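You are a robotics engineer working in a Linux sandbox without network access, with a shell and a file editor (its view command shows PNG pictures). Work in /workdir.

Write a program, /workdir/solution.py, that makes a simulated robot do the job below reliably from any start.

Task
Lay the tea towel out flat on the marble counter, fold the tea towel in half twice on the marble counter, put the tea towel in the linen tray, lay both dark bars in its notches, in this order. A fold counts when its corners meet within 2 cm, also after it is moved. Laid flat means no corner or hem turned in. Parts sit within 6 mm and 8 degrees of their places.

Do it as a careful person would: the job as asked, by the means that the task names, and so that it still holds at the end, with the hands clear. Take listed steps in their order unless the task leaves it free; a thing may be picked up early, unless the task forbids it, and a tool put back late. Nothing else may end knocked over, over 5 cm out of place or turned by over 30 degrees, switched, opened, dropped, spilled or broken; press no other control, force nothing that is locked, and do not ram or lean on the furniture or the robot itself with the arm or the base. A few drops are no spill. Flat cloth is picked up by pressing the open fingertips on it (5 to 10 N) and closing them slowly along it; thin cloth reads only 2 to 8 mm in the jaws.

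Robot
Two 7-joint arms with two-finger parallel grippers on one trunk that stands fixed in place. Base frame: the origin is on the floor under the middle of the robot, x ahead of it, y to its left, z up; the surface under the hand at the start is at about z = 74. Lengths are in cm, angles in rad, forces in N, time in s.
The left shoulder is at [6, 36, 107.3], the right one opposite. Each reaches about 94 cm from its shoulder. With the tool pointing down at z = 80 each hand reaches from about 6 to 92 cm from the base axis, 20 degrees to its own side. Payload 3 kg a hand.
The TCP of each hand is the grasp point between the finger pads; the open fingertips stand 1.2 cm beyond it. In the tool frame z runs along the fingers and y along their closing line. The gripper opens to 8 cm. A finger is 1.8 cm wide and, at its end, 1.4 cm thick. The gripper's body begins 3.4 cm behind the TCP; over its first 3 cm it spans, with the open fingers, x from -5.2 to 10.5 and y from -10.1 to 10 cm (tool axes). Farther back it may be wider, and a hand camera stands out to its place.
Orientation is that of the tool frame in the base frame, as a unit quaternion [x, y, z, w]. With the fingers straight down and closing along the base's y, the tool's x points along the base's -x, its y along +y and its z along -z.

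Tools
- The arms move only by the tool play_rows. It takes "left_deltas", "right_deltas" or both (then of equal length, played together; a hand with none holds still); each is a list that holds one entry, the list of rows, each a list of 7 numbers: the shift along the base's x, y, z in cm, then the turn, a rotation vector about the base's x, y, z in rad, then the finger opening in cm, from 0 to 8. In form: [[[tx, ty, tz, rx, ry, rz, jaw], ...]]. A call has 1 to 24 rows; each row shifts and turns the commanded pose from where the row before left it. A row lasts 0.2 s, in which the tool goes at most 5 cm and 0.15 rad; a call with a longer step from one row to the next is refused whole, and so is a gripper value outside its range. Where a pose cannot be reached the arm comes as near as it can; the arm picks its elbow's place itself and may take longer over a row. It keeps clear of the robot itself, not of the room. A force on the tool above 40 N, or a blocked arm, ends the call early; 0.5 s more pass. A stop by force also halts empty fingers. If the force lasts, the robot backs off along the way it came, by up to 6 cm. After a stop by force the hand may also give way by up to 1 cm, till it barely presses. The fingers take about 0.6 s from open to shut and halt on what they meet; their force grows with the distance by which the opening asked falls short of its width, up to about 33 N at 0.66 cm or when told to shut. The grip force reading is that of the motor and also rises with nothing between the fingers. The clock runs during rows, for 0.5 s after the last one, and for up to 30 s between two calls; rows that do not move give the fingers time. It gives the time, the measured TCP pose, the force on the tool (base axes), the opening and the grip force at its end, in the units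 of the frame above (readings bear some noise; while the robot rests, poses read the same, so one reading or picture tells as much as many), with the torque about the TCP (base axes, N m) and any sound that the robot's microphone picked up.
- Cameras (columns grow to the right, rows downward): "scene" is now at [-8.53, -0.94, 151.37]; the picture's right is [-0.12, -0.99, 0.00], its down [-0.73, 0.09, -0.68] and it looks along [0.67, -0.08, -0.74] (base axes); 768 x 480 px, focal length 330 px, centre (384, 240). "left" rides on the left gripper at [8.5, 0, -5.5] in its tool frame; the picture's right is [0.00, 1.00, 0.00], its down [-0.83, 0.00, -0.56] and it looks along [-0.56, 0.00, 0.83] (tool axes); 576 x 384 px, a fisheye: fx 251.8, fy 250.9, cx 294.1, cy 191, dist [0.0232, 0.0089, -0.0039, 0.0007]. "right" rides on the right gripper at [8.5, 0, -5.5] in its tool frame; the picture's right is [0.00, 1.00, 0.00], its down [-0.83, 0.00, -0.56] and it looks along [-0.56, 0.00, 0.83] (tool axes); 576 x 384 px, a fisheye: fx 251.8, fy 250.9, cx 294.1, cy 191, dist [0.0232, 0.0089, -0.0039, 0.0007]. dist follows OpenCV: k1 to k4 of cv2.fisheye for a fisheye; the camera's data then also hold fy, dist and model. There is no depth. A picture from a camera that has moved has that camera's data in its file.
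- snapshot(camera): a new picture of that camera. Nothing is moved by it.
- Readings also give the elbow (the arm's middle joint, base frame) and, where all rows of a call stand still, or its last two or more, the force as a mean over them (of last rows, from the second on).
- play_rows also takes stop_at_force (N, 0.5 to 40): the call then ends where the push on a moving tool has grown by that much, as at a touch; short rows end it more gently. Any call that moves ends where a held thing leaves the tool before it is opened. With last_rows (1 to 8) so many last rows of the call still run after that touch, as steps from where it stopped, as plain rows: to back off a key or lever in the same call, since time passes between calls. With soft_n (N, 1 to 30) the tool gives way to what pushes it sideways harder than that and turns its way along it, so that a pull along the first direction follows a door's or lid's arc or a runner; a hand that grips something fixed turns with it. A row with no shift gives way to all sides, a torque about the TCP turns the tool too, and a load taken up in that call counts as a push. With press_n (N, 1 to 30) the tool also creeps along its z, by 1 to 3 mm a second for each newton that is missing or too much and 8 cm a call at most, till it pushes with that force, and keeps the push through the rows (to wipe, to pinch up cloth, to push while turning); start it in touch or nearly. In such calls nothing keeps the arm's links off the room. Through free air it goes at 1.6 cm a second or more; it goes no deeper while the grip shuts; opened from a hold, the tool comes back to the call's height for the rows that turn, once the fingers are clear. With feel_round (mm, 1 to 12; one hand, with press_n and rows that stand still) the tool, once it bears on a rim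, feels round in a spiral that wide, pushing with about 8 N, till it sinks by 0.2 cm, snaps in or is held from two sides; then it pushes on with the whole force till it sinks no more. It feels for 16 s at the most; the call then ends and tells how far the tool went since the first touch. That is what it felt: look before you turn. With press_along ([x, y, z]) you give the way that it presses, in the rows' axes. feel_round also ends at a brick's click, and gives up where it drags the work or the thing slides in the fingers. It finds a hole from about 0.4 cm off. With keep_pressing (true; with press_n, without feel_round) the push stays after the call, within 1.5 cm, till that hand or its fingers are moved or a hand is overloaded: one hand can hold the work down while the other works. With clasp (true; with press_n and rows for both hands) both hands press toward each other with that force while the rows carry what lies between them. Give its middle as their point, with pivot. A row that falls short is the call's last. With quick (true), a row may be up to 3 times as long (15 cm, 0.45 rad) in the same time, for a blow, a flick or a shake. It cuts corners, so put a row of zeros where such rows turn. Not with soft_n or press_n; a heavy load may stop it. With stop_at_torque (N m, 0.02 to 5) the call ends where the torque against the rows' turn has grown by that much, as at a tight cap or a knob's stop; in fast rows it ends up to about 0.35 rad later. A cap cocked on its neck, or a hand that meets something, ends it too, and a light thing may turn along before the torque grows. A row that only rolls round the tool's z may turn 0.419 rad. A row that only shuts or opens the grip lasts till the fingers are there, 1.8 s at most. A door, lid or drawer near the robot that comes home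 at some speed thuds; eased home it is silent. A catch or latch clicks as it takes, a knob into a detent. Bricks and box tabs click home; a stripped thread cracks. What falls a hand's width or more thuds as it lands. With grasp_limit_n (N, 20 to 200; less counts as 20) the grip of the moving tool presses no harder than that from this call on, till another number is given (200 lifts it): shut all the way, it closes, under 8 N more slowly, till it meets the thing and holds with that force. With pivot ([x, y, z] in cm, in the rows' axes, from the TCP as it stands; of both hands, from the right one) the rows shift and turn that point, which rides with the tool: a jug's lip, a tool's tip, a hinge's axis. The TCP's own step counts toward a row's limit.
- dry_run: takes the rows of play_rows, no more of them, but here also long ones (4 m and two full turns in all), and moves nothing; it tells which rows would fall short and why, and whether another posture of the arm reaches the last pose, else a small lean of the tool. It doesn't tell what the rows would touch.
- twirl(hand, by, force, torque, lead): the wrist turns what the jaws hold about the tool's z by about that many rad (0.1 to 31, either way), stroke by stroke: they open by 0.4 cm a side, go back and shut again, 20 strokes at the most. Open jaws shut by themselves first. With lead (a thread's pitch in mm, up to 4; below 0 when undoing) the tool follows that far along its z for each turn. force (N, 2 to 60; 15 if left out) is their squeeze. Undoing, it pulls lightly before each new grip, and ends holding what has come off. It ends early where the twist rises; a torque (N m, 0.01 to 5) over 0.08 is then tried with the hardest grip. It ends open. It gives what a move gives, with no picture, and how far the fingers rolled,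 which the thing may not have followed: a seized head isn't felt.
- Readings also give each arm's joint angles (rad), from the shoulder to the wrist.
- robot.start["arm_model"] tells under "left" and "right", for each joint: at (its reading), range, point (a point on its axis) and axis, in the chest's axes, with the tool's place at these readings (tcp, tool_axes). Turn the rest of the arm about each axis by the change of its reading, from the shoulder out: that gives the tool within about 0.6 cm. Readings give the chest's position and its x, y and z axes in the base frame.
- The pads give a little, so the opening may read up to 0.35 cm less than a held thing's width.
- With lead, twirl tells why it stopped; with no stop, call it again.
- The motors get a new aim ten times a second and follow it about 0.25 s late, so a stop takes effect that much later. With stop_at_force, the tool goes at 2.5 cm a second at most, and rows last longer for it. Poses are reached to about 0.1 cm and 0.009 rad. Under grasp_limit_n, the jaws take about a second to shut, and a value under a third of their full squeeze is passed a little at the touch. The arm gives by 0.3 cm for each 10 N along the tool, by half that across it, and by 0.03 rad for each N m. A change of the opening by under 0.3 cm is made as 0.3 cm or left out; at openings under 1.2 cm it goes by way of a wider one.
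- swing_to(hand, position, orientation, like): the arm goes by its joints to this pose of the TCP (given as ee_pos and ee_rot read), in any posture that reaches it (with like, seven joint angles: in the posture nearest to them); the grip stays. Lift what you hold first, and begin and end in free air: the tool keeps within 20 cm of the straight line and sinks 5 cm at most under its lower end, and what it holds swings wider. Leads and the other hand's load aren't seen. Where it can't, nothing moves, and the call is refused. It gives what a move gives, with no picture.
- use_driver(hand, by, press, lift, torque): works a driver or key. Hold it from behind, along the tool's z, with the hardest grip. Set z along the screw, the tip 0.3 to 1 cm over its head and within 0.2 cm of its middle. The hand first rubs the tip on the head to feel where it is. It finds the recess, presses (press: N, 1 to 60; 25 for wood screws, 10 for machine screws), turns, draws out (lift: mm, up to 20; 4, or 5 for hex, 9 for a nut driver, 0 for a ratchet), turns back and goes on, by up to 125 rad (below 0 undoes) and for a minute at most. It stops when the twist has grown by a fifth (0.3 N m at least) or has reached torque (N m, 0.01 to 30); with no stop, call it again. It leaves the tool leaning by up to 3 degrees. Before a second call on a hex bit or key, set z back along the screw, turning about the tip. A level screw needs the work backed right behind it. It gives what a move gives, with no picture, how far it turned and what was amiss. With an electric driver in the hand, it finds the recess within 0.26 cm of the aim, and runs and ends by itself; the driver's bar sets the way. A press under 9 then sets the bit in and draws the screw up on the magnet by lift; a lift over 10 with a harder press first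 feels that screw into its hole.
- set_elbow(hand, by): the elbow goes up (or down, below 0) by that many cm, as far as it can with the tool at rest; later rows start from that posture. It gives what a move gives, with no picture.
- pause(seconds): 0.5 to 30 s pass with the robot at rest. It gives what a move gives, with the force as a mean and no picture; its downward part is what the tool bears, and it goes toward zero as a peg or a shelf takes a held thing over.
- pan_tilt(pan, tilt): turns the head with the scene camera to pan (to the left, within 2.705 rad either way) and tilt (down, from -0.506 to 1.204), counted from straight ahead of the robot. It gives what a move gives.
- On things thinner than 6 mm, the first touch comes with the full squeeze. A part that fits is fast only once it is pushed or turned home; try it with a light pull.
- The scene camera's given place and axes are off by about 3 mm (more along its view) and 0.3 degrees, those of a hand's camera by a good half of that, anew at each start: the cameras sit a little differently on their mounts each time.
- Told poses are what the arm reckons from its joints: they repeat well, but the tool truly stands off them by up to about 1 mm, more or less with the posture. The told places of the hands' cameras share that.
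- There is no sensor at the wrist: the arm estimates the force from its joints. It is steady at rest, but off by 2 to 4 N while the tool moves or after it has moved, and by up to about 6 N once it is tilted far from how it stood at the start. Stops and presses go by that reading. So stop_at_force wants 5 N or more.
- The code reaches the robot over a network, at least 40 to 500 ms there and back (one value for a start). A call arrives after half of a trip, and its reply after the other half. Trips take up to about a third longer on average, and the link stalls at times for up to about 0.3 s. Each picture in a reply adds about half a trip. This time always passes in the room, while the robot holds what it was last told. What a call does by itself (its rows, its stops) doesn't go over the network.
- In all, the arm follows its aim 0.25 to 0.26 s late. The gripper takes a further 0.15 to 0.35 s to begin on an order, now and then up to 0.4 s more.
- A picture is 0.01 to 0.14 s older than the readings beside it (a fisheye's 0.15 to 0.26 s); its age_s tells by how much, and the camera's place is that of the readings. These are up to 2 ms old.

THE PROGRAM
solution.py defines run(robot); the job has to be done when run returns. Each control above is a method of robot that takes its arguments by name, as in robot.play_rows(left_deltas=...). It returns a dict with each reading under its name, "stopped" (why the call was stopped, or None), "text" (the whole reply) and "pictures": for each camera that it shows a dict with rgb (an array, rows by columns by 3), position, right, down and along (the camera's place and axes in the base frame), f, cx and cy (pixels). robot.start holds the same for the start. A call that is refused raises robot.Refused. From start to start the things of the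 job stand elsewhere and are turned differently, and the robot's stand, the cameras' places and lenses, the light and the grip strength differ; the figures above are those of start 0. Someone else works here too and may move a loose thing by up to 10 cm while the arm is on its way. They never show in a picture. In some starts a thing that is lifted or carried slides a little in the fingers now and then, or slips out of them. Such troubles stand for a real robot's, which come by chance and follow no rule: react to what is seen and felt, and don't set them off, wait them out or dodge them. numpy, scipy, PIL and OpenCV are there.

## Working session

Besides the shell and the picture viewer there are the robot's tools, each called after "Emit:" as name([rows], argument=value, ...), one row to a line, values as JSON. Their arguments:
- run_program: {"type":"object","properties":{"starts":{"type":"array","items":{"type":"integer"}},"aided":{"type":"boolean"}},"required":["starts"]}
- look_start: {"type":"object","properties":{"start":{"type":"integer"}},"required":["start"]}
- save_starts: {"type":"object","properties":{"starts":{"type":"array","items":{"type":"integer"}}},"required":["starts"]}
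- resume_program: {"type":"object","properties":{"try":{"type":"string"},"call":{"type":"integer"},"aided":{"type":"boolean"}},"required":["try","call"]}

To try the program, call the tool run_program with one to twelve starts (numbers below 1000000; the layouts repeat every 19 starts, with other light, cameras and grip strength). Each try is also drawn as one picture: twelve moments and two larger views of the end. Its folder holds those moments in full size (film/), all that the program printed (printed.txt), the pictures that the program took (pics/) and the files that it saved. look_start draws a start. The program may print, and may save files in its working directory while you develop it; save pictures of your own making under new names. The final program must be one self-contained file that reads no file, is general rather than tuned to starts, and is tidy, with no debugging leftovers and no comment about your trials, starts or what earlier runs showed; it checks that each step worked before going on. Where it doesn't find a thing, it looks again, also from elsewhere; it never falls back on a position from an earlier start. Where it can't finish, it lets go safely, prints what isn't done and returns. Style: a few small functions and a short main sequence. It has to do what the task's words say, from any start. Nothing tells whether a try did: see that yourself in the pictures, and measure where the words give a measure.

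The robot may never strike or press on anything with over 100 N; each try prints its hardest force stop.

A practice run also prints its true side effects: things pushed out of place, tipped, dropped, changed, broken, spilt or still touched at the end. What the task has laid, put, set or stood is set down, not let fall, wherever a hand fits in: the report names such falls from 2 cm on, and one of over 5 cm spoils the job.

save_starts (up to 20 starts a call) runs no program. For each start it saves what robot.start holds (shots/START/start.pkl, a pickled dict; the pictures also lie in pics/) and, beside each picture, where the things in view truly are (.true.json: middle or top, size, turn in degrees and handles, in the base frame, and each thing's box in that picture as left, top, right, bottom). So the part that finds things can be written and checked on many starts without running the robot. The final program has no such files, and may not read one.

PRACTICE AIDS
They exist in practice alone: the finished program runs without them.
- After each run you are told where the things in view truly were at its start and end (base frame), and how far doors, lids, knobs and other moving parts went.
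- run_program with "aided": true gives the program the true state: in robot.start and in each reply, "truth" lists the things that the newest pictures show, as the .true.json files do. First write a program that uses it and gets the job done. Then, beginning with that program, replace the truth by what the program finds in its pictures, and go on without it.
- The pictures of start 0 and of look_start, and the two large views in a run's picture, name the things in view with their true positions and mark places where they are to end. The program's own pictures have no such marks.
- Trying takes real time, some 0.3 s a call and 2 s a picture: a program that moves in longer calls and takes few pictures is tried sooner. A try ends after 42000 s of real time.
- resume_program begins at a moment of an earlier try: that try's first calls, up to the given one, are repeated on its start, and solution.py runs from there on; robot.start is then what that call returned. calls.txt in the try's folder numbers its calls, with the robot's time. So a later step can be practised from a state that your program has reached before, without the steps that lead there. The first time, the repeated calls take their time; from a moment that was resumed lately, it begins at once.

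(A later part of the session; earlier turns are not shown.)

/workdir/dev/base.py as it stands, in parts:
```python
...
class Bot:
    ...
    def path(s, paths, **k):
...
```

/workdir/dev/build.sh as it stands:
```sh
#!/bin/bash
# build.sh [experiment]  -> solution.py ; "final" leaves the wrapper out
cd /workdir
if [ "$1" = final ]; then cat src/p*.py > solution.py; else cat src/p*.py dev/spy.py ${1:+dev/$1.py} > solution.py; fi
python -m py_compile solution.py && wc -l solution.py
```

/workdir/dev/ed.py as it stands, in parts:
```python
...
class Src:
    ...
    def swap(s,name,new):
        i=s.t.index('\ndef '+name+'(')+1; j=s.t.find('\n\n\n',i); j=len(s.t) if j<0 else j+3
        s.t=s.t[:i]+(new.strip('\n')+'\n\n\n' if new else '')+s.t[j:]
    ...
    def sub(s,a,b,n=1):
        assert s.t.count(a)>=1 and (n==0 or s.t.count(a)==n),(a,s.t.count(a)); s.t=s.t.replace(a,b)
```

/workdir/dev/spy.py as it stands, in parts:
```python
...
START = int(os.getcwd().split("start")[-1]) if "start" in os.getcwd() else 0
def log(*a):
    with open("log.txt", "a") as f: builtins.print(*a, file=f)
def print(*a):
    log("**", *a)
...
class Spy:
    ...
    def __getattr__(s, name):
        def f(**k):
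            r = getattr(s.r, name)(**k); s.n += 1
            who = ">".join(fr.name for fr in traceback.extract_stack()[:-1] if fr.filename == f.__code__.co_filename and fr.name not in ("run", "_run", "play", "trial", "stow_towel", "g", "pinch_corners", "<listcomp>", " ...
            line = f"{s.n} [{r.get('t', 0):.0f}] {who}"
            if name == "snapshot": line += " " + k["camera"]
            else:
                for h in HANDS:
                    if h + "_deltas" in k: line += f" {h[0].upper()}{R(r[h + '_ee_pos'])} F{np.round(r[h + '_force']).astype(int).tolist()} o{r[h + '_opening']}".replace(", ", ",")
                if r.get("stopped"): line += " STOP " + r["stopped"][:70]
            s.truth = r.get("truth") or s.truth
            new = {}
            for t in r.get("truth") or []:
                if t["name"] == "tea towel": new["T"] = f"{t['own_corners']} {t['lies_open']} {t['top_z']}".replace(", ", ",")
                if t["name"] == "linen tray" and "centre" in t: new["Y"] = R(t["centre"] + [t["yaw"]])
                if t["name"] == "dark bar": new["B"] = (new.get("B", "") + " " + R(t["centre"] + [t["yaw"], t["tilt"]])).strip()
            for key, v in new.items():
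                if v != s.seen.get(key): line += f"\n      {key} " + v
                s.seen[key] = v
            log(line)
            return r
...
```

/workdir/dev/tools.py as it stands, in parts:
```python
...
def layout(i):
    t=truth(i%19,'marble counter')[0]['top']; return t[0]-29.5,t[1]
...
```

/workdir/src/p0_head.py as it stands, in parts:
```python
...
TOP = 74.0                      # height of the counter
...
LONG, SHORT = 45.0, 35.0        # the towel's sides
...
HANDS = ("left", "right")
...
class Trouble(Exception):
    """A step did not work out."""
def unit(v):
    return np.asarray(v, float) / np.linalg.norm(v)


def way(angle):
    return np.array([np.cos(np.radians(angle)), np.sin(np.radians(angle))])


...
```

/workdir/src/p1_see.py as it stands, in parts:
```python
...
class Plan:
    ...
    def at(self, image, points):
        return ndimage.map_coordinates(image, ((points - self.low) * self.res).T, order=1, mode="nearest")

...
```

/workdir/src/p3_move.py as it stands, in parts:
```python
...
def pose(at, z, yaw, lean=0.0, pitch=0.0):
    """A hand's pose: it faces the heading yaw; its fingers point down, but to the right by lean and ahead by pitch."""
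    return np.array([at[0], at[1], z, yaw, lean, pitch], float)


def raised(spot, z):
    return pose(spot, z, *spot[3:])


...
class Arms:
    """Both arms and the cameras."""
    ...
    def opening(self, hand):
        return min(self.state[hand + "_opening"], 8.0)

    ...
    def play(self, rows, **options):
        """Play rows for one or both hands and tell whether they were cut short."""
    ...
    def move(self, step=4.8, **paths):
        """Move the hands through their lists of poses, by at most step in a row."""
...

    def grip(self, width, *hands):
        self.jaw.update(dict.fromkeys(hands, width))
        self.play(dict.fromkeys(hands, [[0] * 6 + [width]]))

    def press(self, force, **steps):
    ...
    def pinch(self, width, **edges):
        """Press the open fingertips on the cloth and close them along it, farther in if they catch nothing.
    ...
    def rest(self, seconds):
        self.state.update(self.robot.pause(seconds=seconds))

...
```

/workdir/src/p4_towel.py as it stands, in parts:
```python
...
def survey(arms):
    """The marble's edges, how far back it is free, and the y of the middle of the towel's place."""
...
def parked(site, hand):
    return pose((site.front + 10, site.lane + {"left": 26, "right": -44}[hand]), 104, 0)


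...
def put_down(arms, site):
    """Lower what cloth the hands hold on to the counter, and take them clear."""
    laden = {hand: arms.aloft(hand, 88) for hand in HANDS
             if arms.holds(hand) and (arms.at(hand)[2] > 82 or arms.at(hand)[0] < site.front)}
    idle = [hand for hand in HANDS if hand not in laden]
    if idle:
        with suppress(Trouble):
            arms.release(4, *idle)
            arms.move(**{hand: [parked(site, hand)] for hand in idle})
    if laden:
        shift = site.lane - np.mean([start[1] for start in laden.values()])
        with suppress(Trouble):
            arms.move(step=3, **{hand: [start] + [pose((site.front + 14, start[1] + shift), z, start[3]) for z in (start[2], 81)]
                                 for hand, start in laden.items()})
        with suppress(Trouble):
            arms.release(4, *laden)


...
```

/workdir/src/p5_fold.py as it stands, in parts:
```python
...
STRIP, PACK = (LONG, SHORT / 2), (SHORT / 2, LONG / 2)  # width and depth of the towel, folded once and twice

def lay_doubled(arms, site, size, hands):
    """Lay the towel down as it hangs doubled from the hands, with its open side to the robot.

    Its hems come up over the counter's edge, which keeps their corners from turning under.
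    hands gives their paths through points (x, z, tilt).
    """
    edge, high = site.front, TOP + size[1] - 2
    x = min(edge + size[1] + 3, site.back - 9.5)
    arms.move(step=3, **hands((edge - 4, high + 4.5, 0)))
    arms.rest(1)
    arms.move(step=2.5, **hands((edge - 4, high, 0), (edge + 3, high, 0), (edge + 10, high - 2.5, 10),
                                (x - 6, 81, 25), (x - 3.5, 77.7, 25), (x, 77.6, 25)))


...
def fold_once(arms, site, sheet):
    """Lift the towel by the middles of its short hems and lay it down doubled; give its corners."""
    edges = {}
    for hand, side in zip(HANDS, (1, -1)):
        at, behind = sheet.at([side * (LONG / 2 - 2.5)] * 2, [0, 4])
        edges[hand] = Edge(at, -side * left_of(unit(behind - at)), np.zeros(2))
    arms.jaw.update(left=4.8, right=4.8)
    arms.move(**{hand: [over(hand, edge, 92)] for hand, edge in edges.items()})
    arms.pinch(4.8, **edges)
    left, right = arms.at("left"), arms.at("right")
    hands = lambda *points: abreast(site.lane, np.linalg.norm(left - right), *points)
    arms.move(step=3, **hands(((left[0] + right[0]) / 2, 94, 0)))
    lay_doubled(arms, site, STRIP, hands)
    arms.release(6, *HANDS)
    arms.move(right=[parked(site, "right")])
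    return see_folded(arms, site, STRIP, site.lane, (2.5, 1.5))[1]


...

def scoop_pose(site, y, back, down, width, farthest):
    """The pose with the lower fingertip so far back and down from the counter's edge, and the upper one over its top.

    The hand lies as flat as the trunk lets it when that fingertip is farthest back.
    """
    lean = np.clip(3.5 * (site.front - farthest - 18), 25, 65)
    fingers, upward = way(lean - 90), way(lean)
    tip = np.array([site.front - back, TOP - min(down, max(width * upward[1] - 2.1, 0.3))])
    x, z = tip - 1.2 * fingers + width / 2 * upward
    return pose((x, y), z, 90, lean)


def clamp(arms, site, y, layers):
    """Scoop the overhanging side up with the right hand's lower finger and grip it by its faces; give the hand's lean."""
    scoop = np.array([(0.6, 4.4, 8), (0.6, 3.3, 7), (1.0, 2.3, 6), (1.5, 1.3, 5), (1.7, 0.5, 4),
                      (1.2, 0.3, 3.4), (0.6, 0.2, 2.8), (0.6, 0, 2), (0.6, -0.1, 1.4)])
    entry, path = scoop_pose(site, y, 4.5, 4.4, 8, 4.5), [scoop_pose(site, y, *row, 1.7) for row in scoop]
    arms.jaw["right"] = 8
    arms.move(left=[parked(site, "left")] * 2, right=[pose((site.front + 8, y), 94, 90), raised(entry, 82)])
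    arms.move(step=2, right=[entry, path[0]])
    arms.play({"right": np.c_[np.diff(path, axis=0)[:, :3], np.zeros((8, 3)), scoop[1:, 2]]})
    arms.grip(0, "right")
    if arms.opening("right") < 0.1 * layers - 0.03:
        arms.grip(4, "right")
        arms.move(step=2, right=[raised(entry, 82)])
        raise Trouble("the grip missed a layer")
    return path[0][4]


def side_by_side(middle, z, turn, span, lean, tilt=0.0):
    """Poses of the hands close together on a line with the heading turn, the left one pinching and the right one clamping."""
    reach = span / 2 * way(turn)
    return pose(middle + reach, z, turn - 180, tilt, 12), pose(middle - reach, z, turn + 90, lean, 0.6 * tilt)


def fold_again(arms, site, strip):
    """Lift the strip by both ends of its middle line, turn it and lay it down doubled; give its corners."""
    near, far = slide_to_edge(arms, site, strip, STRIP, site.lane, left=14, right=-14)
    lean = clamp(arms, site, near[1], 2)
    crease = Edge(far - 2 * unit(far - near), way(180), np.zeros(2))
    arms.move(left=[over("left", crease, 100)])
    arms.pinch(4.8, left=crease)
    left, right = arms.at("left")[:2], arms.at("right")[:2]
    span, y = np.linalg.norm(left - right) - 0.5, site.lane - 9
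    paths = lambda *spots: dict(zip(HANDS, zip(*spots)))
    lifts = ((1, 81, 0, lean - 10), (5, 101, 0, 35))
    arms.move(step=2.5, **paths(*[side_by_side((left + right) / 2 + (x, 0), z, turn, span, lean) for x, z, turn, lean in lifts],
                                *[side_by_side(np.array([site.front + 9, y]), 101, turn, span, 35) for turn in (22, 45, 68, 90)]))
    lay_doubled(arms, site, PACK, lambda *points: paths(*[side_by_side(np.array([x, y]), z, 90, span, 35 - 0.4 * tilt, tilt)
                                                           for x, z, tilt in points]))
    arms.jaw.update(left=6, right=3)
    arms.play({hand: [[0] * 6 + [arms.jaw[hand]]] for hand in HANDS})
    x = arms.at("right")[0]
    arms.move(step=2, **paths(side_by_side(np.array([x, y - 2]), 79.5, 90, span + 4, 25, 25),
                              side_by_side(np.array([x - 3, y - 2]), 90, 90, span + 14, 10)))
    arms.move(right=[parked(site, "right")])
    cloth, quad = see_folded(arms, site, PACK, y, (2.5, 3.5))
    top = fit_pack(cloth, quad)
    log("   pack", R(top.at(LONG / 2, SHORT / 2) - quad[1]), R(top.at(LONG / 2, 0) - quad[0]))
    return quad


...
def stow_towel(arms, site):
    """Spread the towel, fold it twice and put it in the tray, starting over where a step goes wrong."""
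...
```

```bash
cd /workdir && cat > dev/droop.py <<'E'
import sys,re,glob,numpy as np
sys.path.insert(0,'dev'); from tools import *
for run in sys.argv[1:]:
  for d in sorted(glob.glob(f'runs/{int(run):03d}_start*')):
    s=int(d.split('start')[1]); F,cy=layout(s); T=None; last=''; site=None
    for l in open(d+'/log.txt'):
        if l.startswith('   survey'): site=eval(l.split()[1])
        if l.startswith('      T'): T=np.array(eval(l.split()[1]))
        elif l[0].isdigit():
            who=l.split()[2]
            if 'clamp' in who and 'clamp' not in last: T0=T; shown=False
            if who.endswith('clamp>grip') and not shown:
                shown=True
                print(d[5:], who.split('>')[0][:6], f'ferr {site[0]-F:+.2f}', ' '.join(f'({p[0]-F:+.1f},{p[2]-74:+.1f})' for p in T0), l.split(' o')[-1][:5].strip())
            last=who
E
python dev/droop.py 056 054
```

```text
056_start120 fold_a ferr +0.30 (-2.3,+0.2) (-1.4,-2.1) (-1.6,-2.7) (-2.2,-1.6) 3.64
056_start121 fold_a ferr -0.30 (-1.6,-2.0) (-2.5,-0.5) (-2.2,-1.6) (-1.3,-1.9) 0.0
056_start122 fold_a ferr +0.10 (-2.0,-1.2) (-3.1,+0.1) (-2.4,-1.1) (-1.4,-1.2) 0.3
056_start123 fold_a ferr -0.20 (-0.6,-2.3) (-1.8,-2.5) (-2.0,-2.2) (-2.4,-2.0) 0.79
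056_start124 fold_a ferr +0.10 (-2.2,-0.8) (-1.8,-1.6) (-1.7,-1.4) (-1.8,-0.8) 0.26
056_start124 put_in ferr +0.10 (-3.4,-0.8) (+2.4,+0.4) (-0.5,+0.1) (-3.1,-1.7) 0.26
056_start125 fold_a ferr -0.20 (-1.9,+0.1) (-2.0,-1.7) (-2.0,-1.6) (-1.8,-2.1) 0.29
056_start125 put_in ferr -0.20 (-3.2,-0.9) (+4.8,+1.0) (+2.6,+0.3) (-1.9,-2.4) 0.3
056_start126 fold_a ferr -0.20 (-2.6,-2.0) (-1.9,-1.8) (-1.9,-1.7) (-1.4,-2.5) 0.24
056_start126 put_in ferr -0.20 (-3.5,+0.6) (-0.6,+0.8) (-1.8,-1.1) (-3.3,-0.7) 0.37
056_start127 fold_a ferr +0.10 (-2.3,-1.3) (-2.0,-1.5) (-2.1,-1.7) (-1.5,-1.4) 0.3
056_start127 put_in ferr +0.10 (-2.8,-2.0) (+2.2,+0.4) (-0.3,+0.1) (-2.1,-3.0) 0.3
056_start128 fold_a ferr +0.10 (-1.2,-2.4) (-1.6,-1.9) (-1.5,-2.3) (-0.7,-2.6) 0.3
056_start129 fold_a ferr -0.20 (-1.8,-2.3) (-2.2,-1.6) (-2.0,-1.5) (-1.6,-2.4) 0.41
056_start129 put_in ferr -0.20 (-2.5,-2.5) (+3.3,+0.7) (+2.3,+0.5) (-2.4,-3.3) 0.31
056_start130 fold_a ferr -0.20 (-1.7,-2.0) (-2.0,-1.8) (-2.1,-1.9) (-1.5,-1.8) 0.67
056_start130 put_in ferr -0.20 (-3.1,-2.0) (+2.6,+0.5) (-0.6,+0.1) (-2.7,-2.8) 0.31
056_start134 fold_a ferr -0.20 (-1.5,-2.3) (-2.6,-1.4) (-2.4,-1.7) (-1.3,-2.5) 0.59
056_start134 put_in ferr -0.20 (-2.9,-2.3) (+2.9,+0.1) (+0.6,+0.1) (-2.3,-3.1) 0.31
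```

```bash
cd /workdir && cat dev/ed.py && cat dev/smoke3.py && grep -h -i "short" runs/05[0-6]_start*/printed.txt | head -5; cat src/p2_things.py | head -50
```

```text
import re
class Src:
    def __init__(s,name): s.p='/workdir/src/'+name+'.py'; s.t=open(s.p).read()
    def __enter__(s): return s
    def __exit__(s,*e):
        if not e[0]: open(s.p,'w').write(s.t.rstrip('\n')+'\n')
    def swap(s,name,new):
        i=s.t.index('\ndef '+name+'(')+1; j=s.t.find('\n\n\n',i); j=len(s.t) if j<0 else j+3
        s.t=s.t[:i]+(new.strip('\n')+'\n\n\n' if new else '')+s.t[j:]
    def method(s,name,new):
        i=s.t.index('\n    def '+name+'(')+1; j=s.t.find('\n\n    def ',i); j=len(s.t) if j<0 else j+2
        s.t=s.t[:i]+(new.strip('\n')+'\n\n' if new else '')+s.t[j:]
    def sub(s,a,b,n=1):
        assert s.t.count(a)>=1 and (n==0 or s.t.count(a)==n),(a,s.t.count(a)); s.t=s.t.replace(a,b)
s=open('/workdir/dev/smoke.py').read()
exec(s[:s.index("for h in HANDS: arms.white")]); exec(s[s.index("def attempt"):s.index("a='016_start10")])
f.pics=['/workdir/shots/10/pics/000_left']
shape=np.zeros((42,2)); shape[0]=(65,14); shape[6]=(0.5,22.5); shape[1]=(17.5,0)
sh=Sheet(lambda p,q:(np.polynomial.legendre.legvander2d(np.divide(p,22.5),np.divide(q,17.5),(6,5))@shape).squeeze(),.05,.2)
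def box(size,x,y): return np.array([[x,y+size[0]/2],[x,y-size[0]/2],[x+size[1],y-size[0]/2],[x+size[1],y+size[0]/2]])
real=see_folded
def see_folded(arms,site,size,y,slack,hand='left',x=None,z=74.5):
    return view(arms,site,hand,(x or site.front+12,y),100,z), box(size,site.front-3.5 if x else site.front+3,y)
st=attempt(fold_once,arms,site,sh); pk=attempt(fold_again,arms,site,st)
see_tray=lambda *a:(Pose(np.array([73.,-37]),0),None)
attempt(put_in_tray,arms,site,pk); attempt(check_stowed,arms,site); attempt(real,arms,site,PACK,10,2)
attempt(lay_flat,arms,site); attempt(put_down,arms,site)
Counter = namedtuple("Counter", "front left")
Pose = namedtuple("Pose", "at angle")


def commonest(values, within=0.7):
    """The value round which most of the values gather."""
    values = np.asarray(values)
    close = np.abs(values[:, None] - values) < within
    return float(np.median(values[close[close.sum(1).argmax()]]))


def find_counter(pic):
    """The front and left edges of the marble."""
    plan = Plan(pic, (20, -80), (100, 80), TOP, res=4)
    pale = (np.abs(plan.red) < 0.13) & (np.abs(plan.yellow) < 0.1) & (plan.light > -0.85) & plan.seen
    marble = largest(plan.opened(plan.closed(pale, 0.8), 4))
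    if marble.sum() < 1200 * plan.res ** 2:
        return None
    front = commonest(plan.x[marble.argmax(0), 0][marble.any(0)])
    rows = marble.any(1) & (plan.x[:, 0] < front + 30)
    return Counter(front, commonest(plan.y[0, -1 - marble[:, ::-1].argmax(1)][rows]))


def find_card(pics, counter):
    """Points along the foot of the printed card at the back, from the plane in which two views of its print agree."""
    across, up = np.meshgrid(np.arange(-40, 40, 0.7), np.arange(0, 18, 0.7))

    def card(s):
        foot = np.array([s[0], counter.left - 45]) + across[..., None] * way(90 + s[1])
        return np.dstack([foot + (up * np.sin(np.radians(s[2])))[..., None] * way(s[1]),
                          TOP + up * np.cos(np.radians(s[2]))])

    def prints(s):
        views = [colours({**pic, "log": pic["log"][:250]}, card(s)) for pic in pics]
        return [np.clip(-red - yellow - 0.2, 0, 0.4) * views[0][3] * views[1][3] for _, red, yellow, _ in views]

    def discord(s):
        a, b = prints(s)
        return -(a * b).sum() / np.sqrt((a * a).sum() * (b * b).sum() + 1)

    guess = min(product(counter.front + np.arange(28, 56, 1.5), range(-24, 25, 6), (10, 25)), key=discord)
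    best = minimize(discord, guess, method="Nelder-Mead", options={"initial_simplex": guess + np.eye(4, 3) * (1, 4, 6)})
    if best.fun > -0.6:
        return []
    printed = across[np.minimum(*prints(best.x)) > 0.1]
    return card(best.x)[0, (across[0] > printed.min() - 5) & (across[0] < printed.max() + 5), :2]


def ramp(value, zero, one):
    return np.clip((value - zero) / (one - zero), 0, 1)
```

```bash
cd /workdir && cp -r src old/src_056 && cat > /tmp/e1.py <<'E'
import sys; sys.path.insert(0,'/workdir/dev')
from ed import Src
with Src('p5_fold') as s:
    s.swap('lay_doubled','''
def lay_doubled(arms, site, depth, hang, hands):
    """Lay the towel down as it hangs doubled from the hands, so far below them, with its open side to the robot.

    Its hems come up over the counter's edge, which keeps their corners from turning under.
    hands gives their paths through points (x, z, tilt).
    """
    edge, high = site.front, TOP + hang - 2
    x = min(edge + depth + 3, site.back - 9.5)
    arms.move(step=3, **hands((edge - 4, high + 4.5, 0)))
    arms.rest(1)
    arms.move(step=2.5, **hands((edge - 4, high, 0), (edge + 3, high, 0), (edge + 10, high - 2.5, 10),
                                (x - 6, 81, 25), (x - 3.5, 77.7, 25), (x, 77.6, 25)))
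''')
    s.sub("lay_doubled(arms, site, STRIP, hands)","lay_doubled(arms, site, SHORT / 2, SHORT / 2, hands)")
    s.sub("""    lay_doubled(arms, site, PACK, lambda *points: paths(*[side_by_side(np.array([x, y]), z, 90, span, 35 - 0.4 * tilt, tilt)
                                                           for x, z, tilt in points]))""",
"""    hands = lambda *points: paths(*[side_by_side(np.array([x, y]), z, 90, span, 35 - 0.4 * tilt, tilt) for x, z, tilt in points])
    lay_doubled(arms, site, LONG / 2, 18, hands)""")
    s.swap('scoop_pose','''
def scoop_pose(site, y, back, down, width, layers):
    """The pose with the lower fingertip so far back and down from the counter's edge, and the upper one over the cloth.

    The hand lies as flat as the trunk lets it.
    """
    lean = np.clip(3.5 * (site.front - max(back, 1.7) - 18), 25, 65)
    fingers, upward = way(lean - 90), way(lean)
    tip = np.array([site.front - back, TOP - min(down, max(width * upward[1] - 0.5 * layers, 0.3))])
    x, z = tip - 1.2 * fingers + width / 2 * upward
    return pose((x, y), z, 90, lean)
''')
    s.swap('clamp','''
def clamp(arms, site, y, layers):
    """Scoop the overhanging side up with the right hand's lower finger and grip it by its faces; give the hand's lean."""
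    entry = scoop_pose(site, y, 4.5, 4.4, 8, layers)
    arms.move(left=[parked(site, "left")], right=[pose((site.front + 8, y), 94, 90)])
    for gap in (0.85, 0.5, 1.2):
        scoop = np.array([(gap, 4.4, 8), (gap, 3.5, 8), (gap, 2.7, 8), (1.1, 2.3, 7), (1.2, 1.9, 6), (1.5, 1.3, 5),
                          (1.7, 0.5, 4), (1.2, 0.3, 3.4), (0.8, 0.2, 2.8), (0.7, 0, 2), (0.6, -0.1, 1.4)])
        path = [scoop_pose(site, y, *row, layers) for row in scoop]
        arms.jaw["right"] = 8
        arms.move(right=[raised(entry, 82)])
        arms.move(step=2, right=[entry, path[0]])
        if not arms.play({"right": np.c_[np.diff(path, axis=0)[:, :3], np.zeros((len(path) - 1, 3)), scoop[1:, 2]]}):
            arms.grip(0, "right")
            if arms.opening("right") > 0.1 * layers - 0.03:
                return path[0][4]
        arms.jaw["right"] = max(arms.opening("right"), 3)
        arms.shift(right=(-4, 0, 0))
        arms.shift(right=(0, 0, 6))
    raise Trouble("the grip misses a layer")
''')
    s.sub("""    arms.jaw.update(left=6, right=3)
    arms.play({hand: [[0] * 6 + [arms.jaw[hand]]] for hand in HANDS})
""","""    arms.jaw.update(left=6, right=3)
    arms.shift(left=(0, 0, 0), right=(0, 0, 0))
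""")
    s.sub("arms.pinch(4.8, left=crease)","arms.pinch(CREASE, left=crease)")
with Src('p3_move') as s:
    s.sub('''    def grip(self, width, *hands):
        self.jaw.update(dict.fromkeys(hands, width))
        self.play(dict.fromkeys(hands, [[0] * 6 + [width]]))
''','''    def shift(self, **ways):
        """Shift the hands as they are turned."""
        count = 1 + int(max(map(np.linalg.norm, ways.values())) / 2.5)
        self.play({hand: [[*np.divide(by, count), 0, 0, 0, self.jaw[hand]]] * count for hand, by in ways.items()})

    def grip(self, width, *hands):
        self.jaw.update(dict.fromkeys(hands, width))
        self.shift(**dict.fromkeys(hands, (0, 0, 0)))
''')
with Src('p4_towel') as s:
    s.sub('''    """Lower what cloth the hands hold on to the counter, and take them clear."""
''','''    """Lower what cloth the hands hold on to the counter, and take them clear."""
    apart = arms.at("left") - arms.at("right")
    if np.linalg.norm(apart) < 22:
        arms.grip(4, "left")
        arms.shift(left=[*14 * unit(apart[:2]), 3])
''')
E
python /tmp/e1.py && python - <<'E'
p='/workdir/dev/spy.py'; t=open(p).read()
t=t.replace('''                if r.get("stopped"): line += " STOP " + r["stopped"][:70]
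''','''                if r.get("stopped"): line += " STOP " + r["stopped"][:70]
                short = [x for x in r.get("text", "").split("\\n") if " short" in x or "reach" in x]
                if short: line += " SHORT " + " ".join(short)[:400]
''')
open(p,'w').write(t)
E
cat > dev/f6.py <<'E'
TRIES, ROUNDS = 1, 7
CREASE = (4.8, 3.8)[START % 2]
def trial(robot):
    arms = Arms(robot)
    site = survey(arms)
    try: stow_towel(arms, site)
    except Trouble as trouble: print("Not done:", trouble)
E
dev/build.sh f6 && python dev/smoke3.py 2>&1 | tail -12
```

```text
1342 solution.py
fold_once ok [[48.2 36.7]  [48.2 -8.3]  [65.7 -8.3]  [65.7 36.7]]
fold_again ok [[48.2  13.95]  [48.2  -3.55]  [70.7  -3.55]  [70.7  13.95]]
put_in_tray ok None
check_stowed Trouble the towel does not lie neatly in the tray
see_folded Trouble the towel is out of shape
lay_flat ok None
put_down ok None
```

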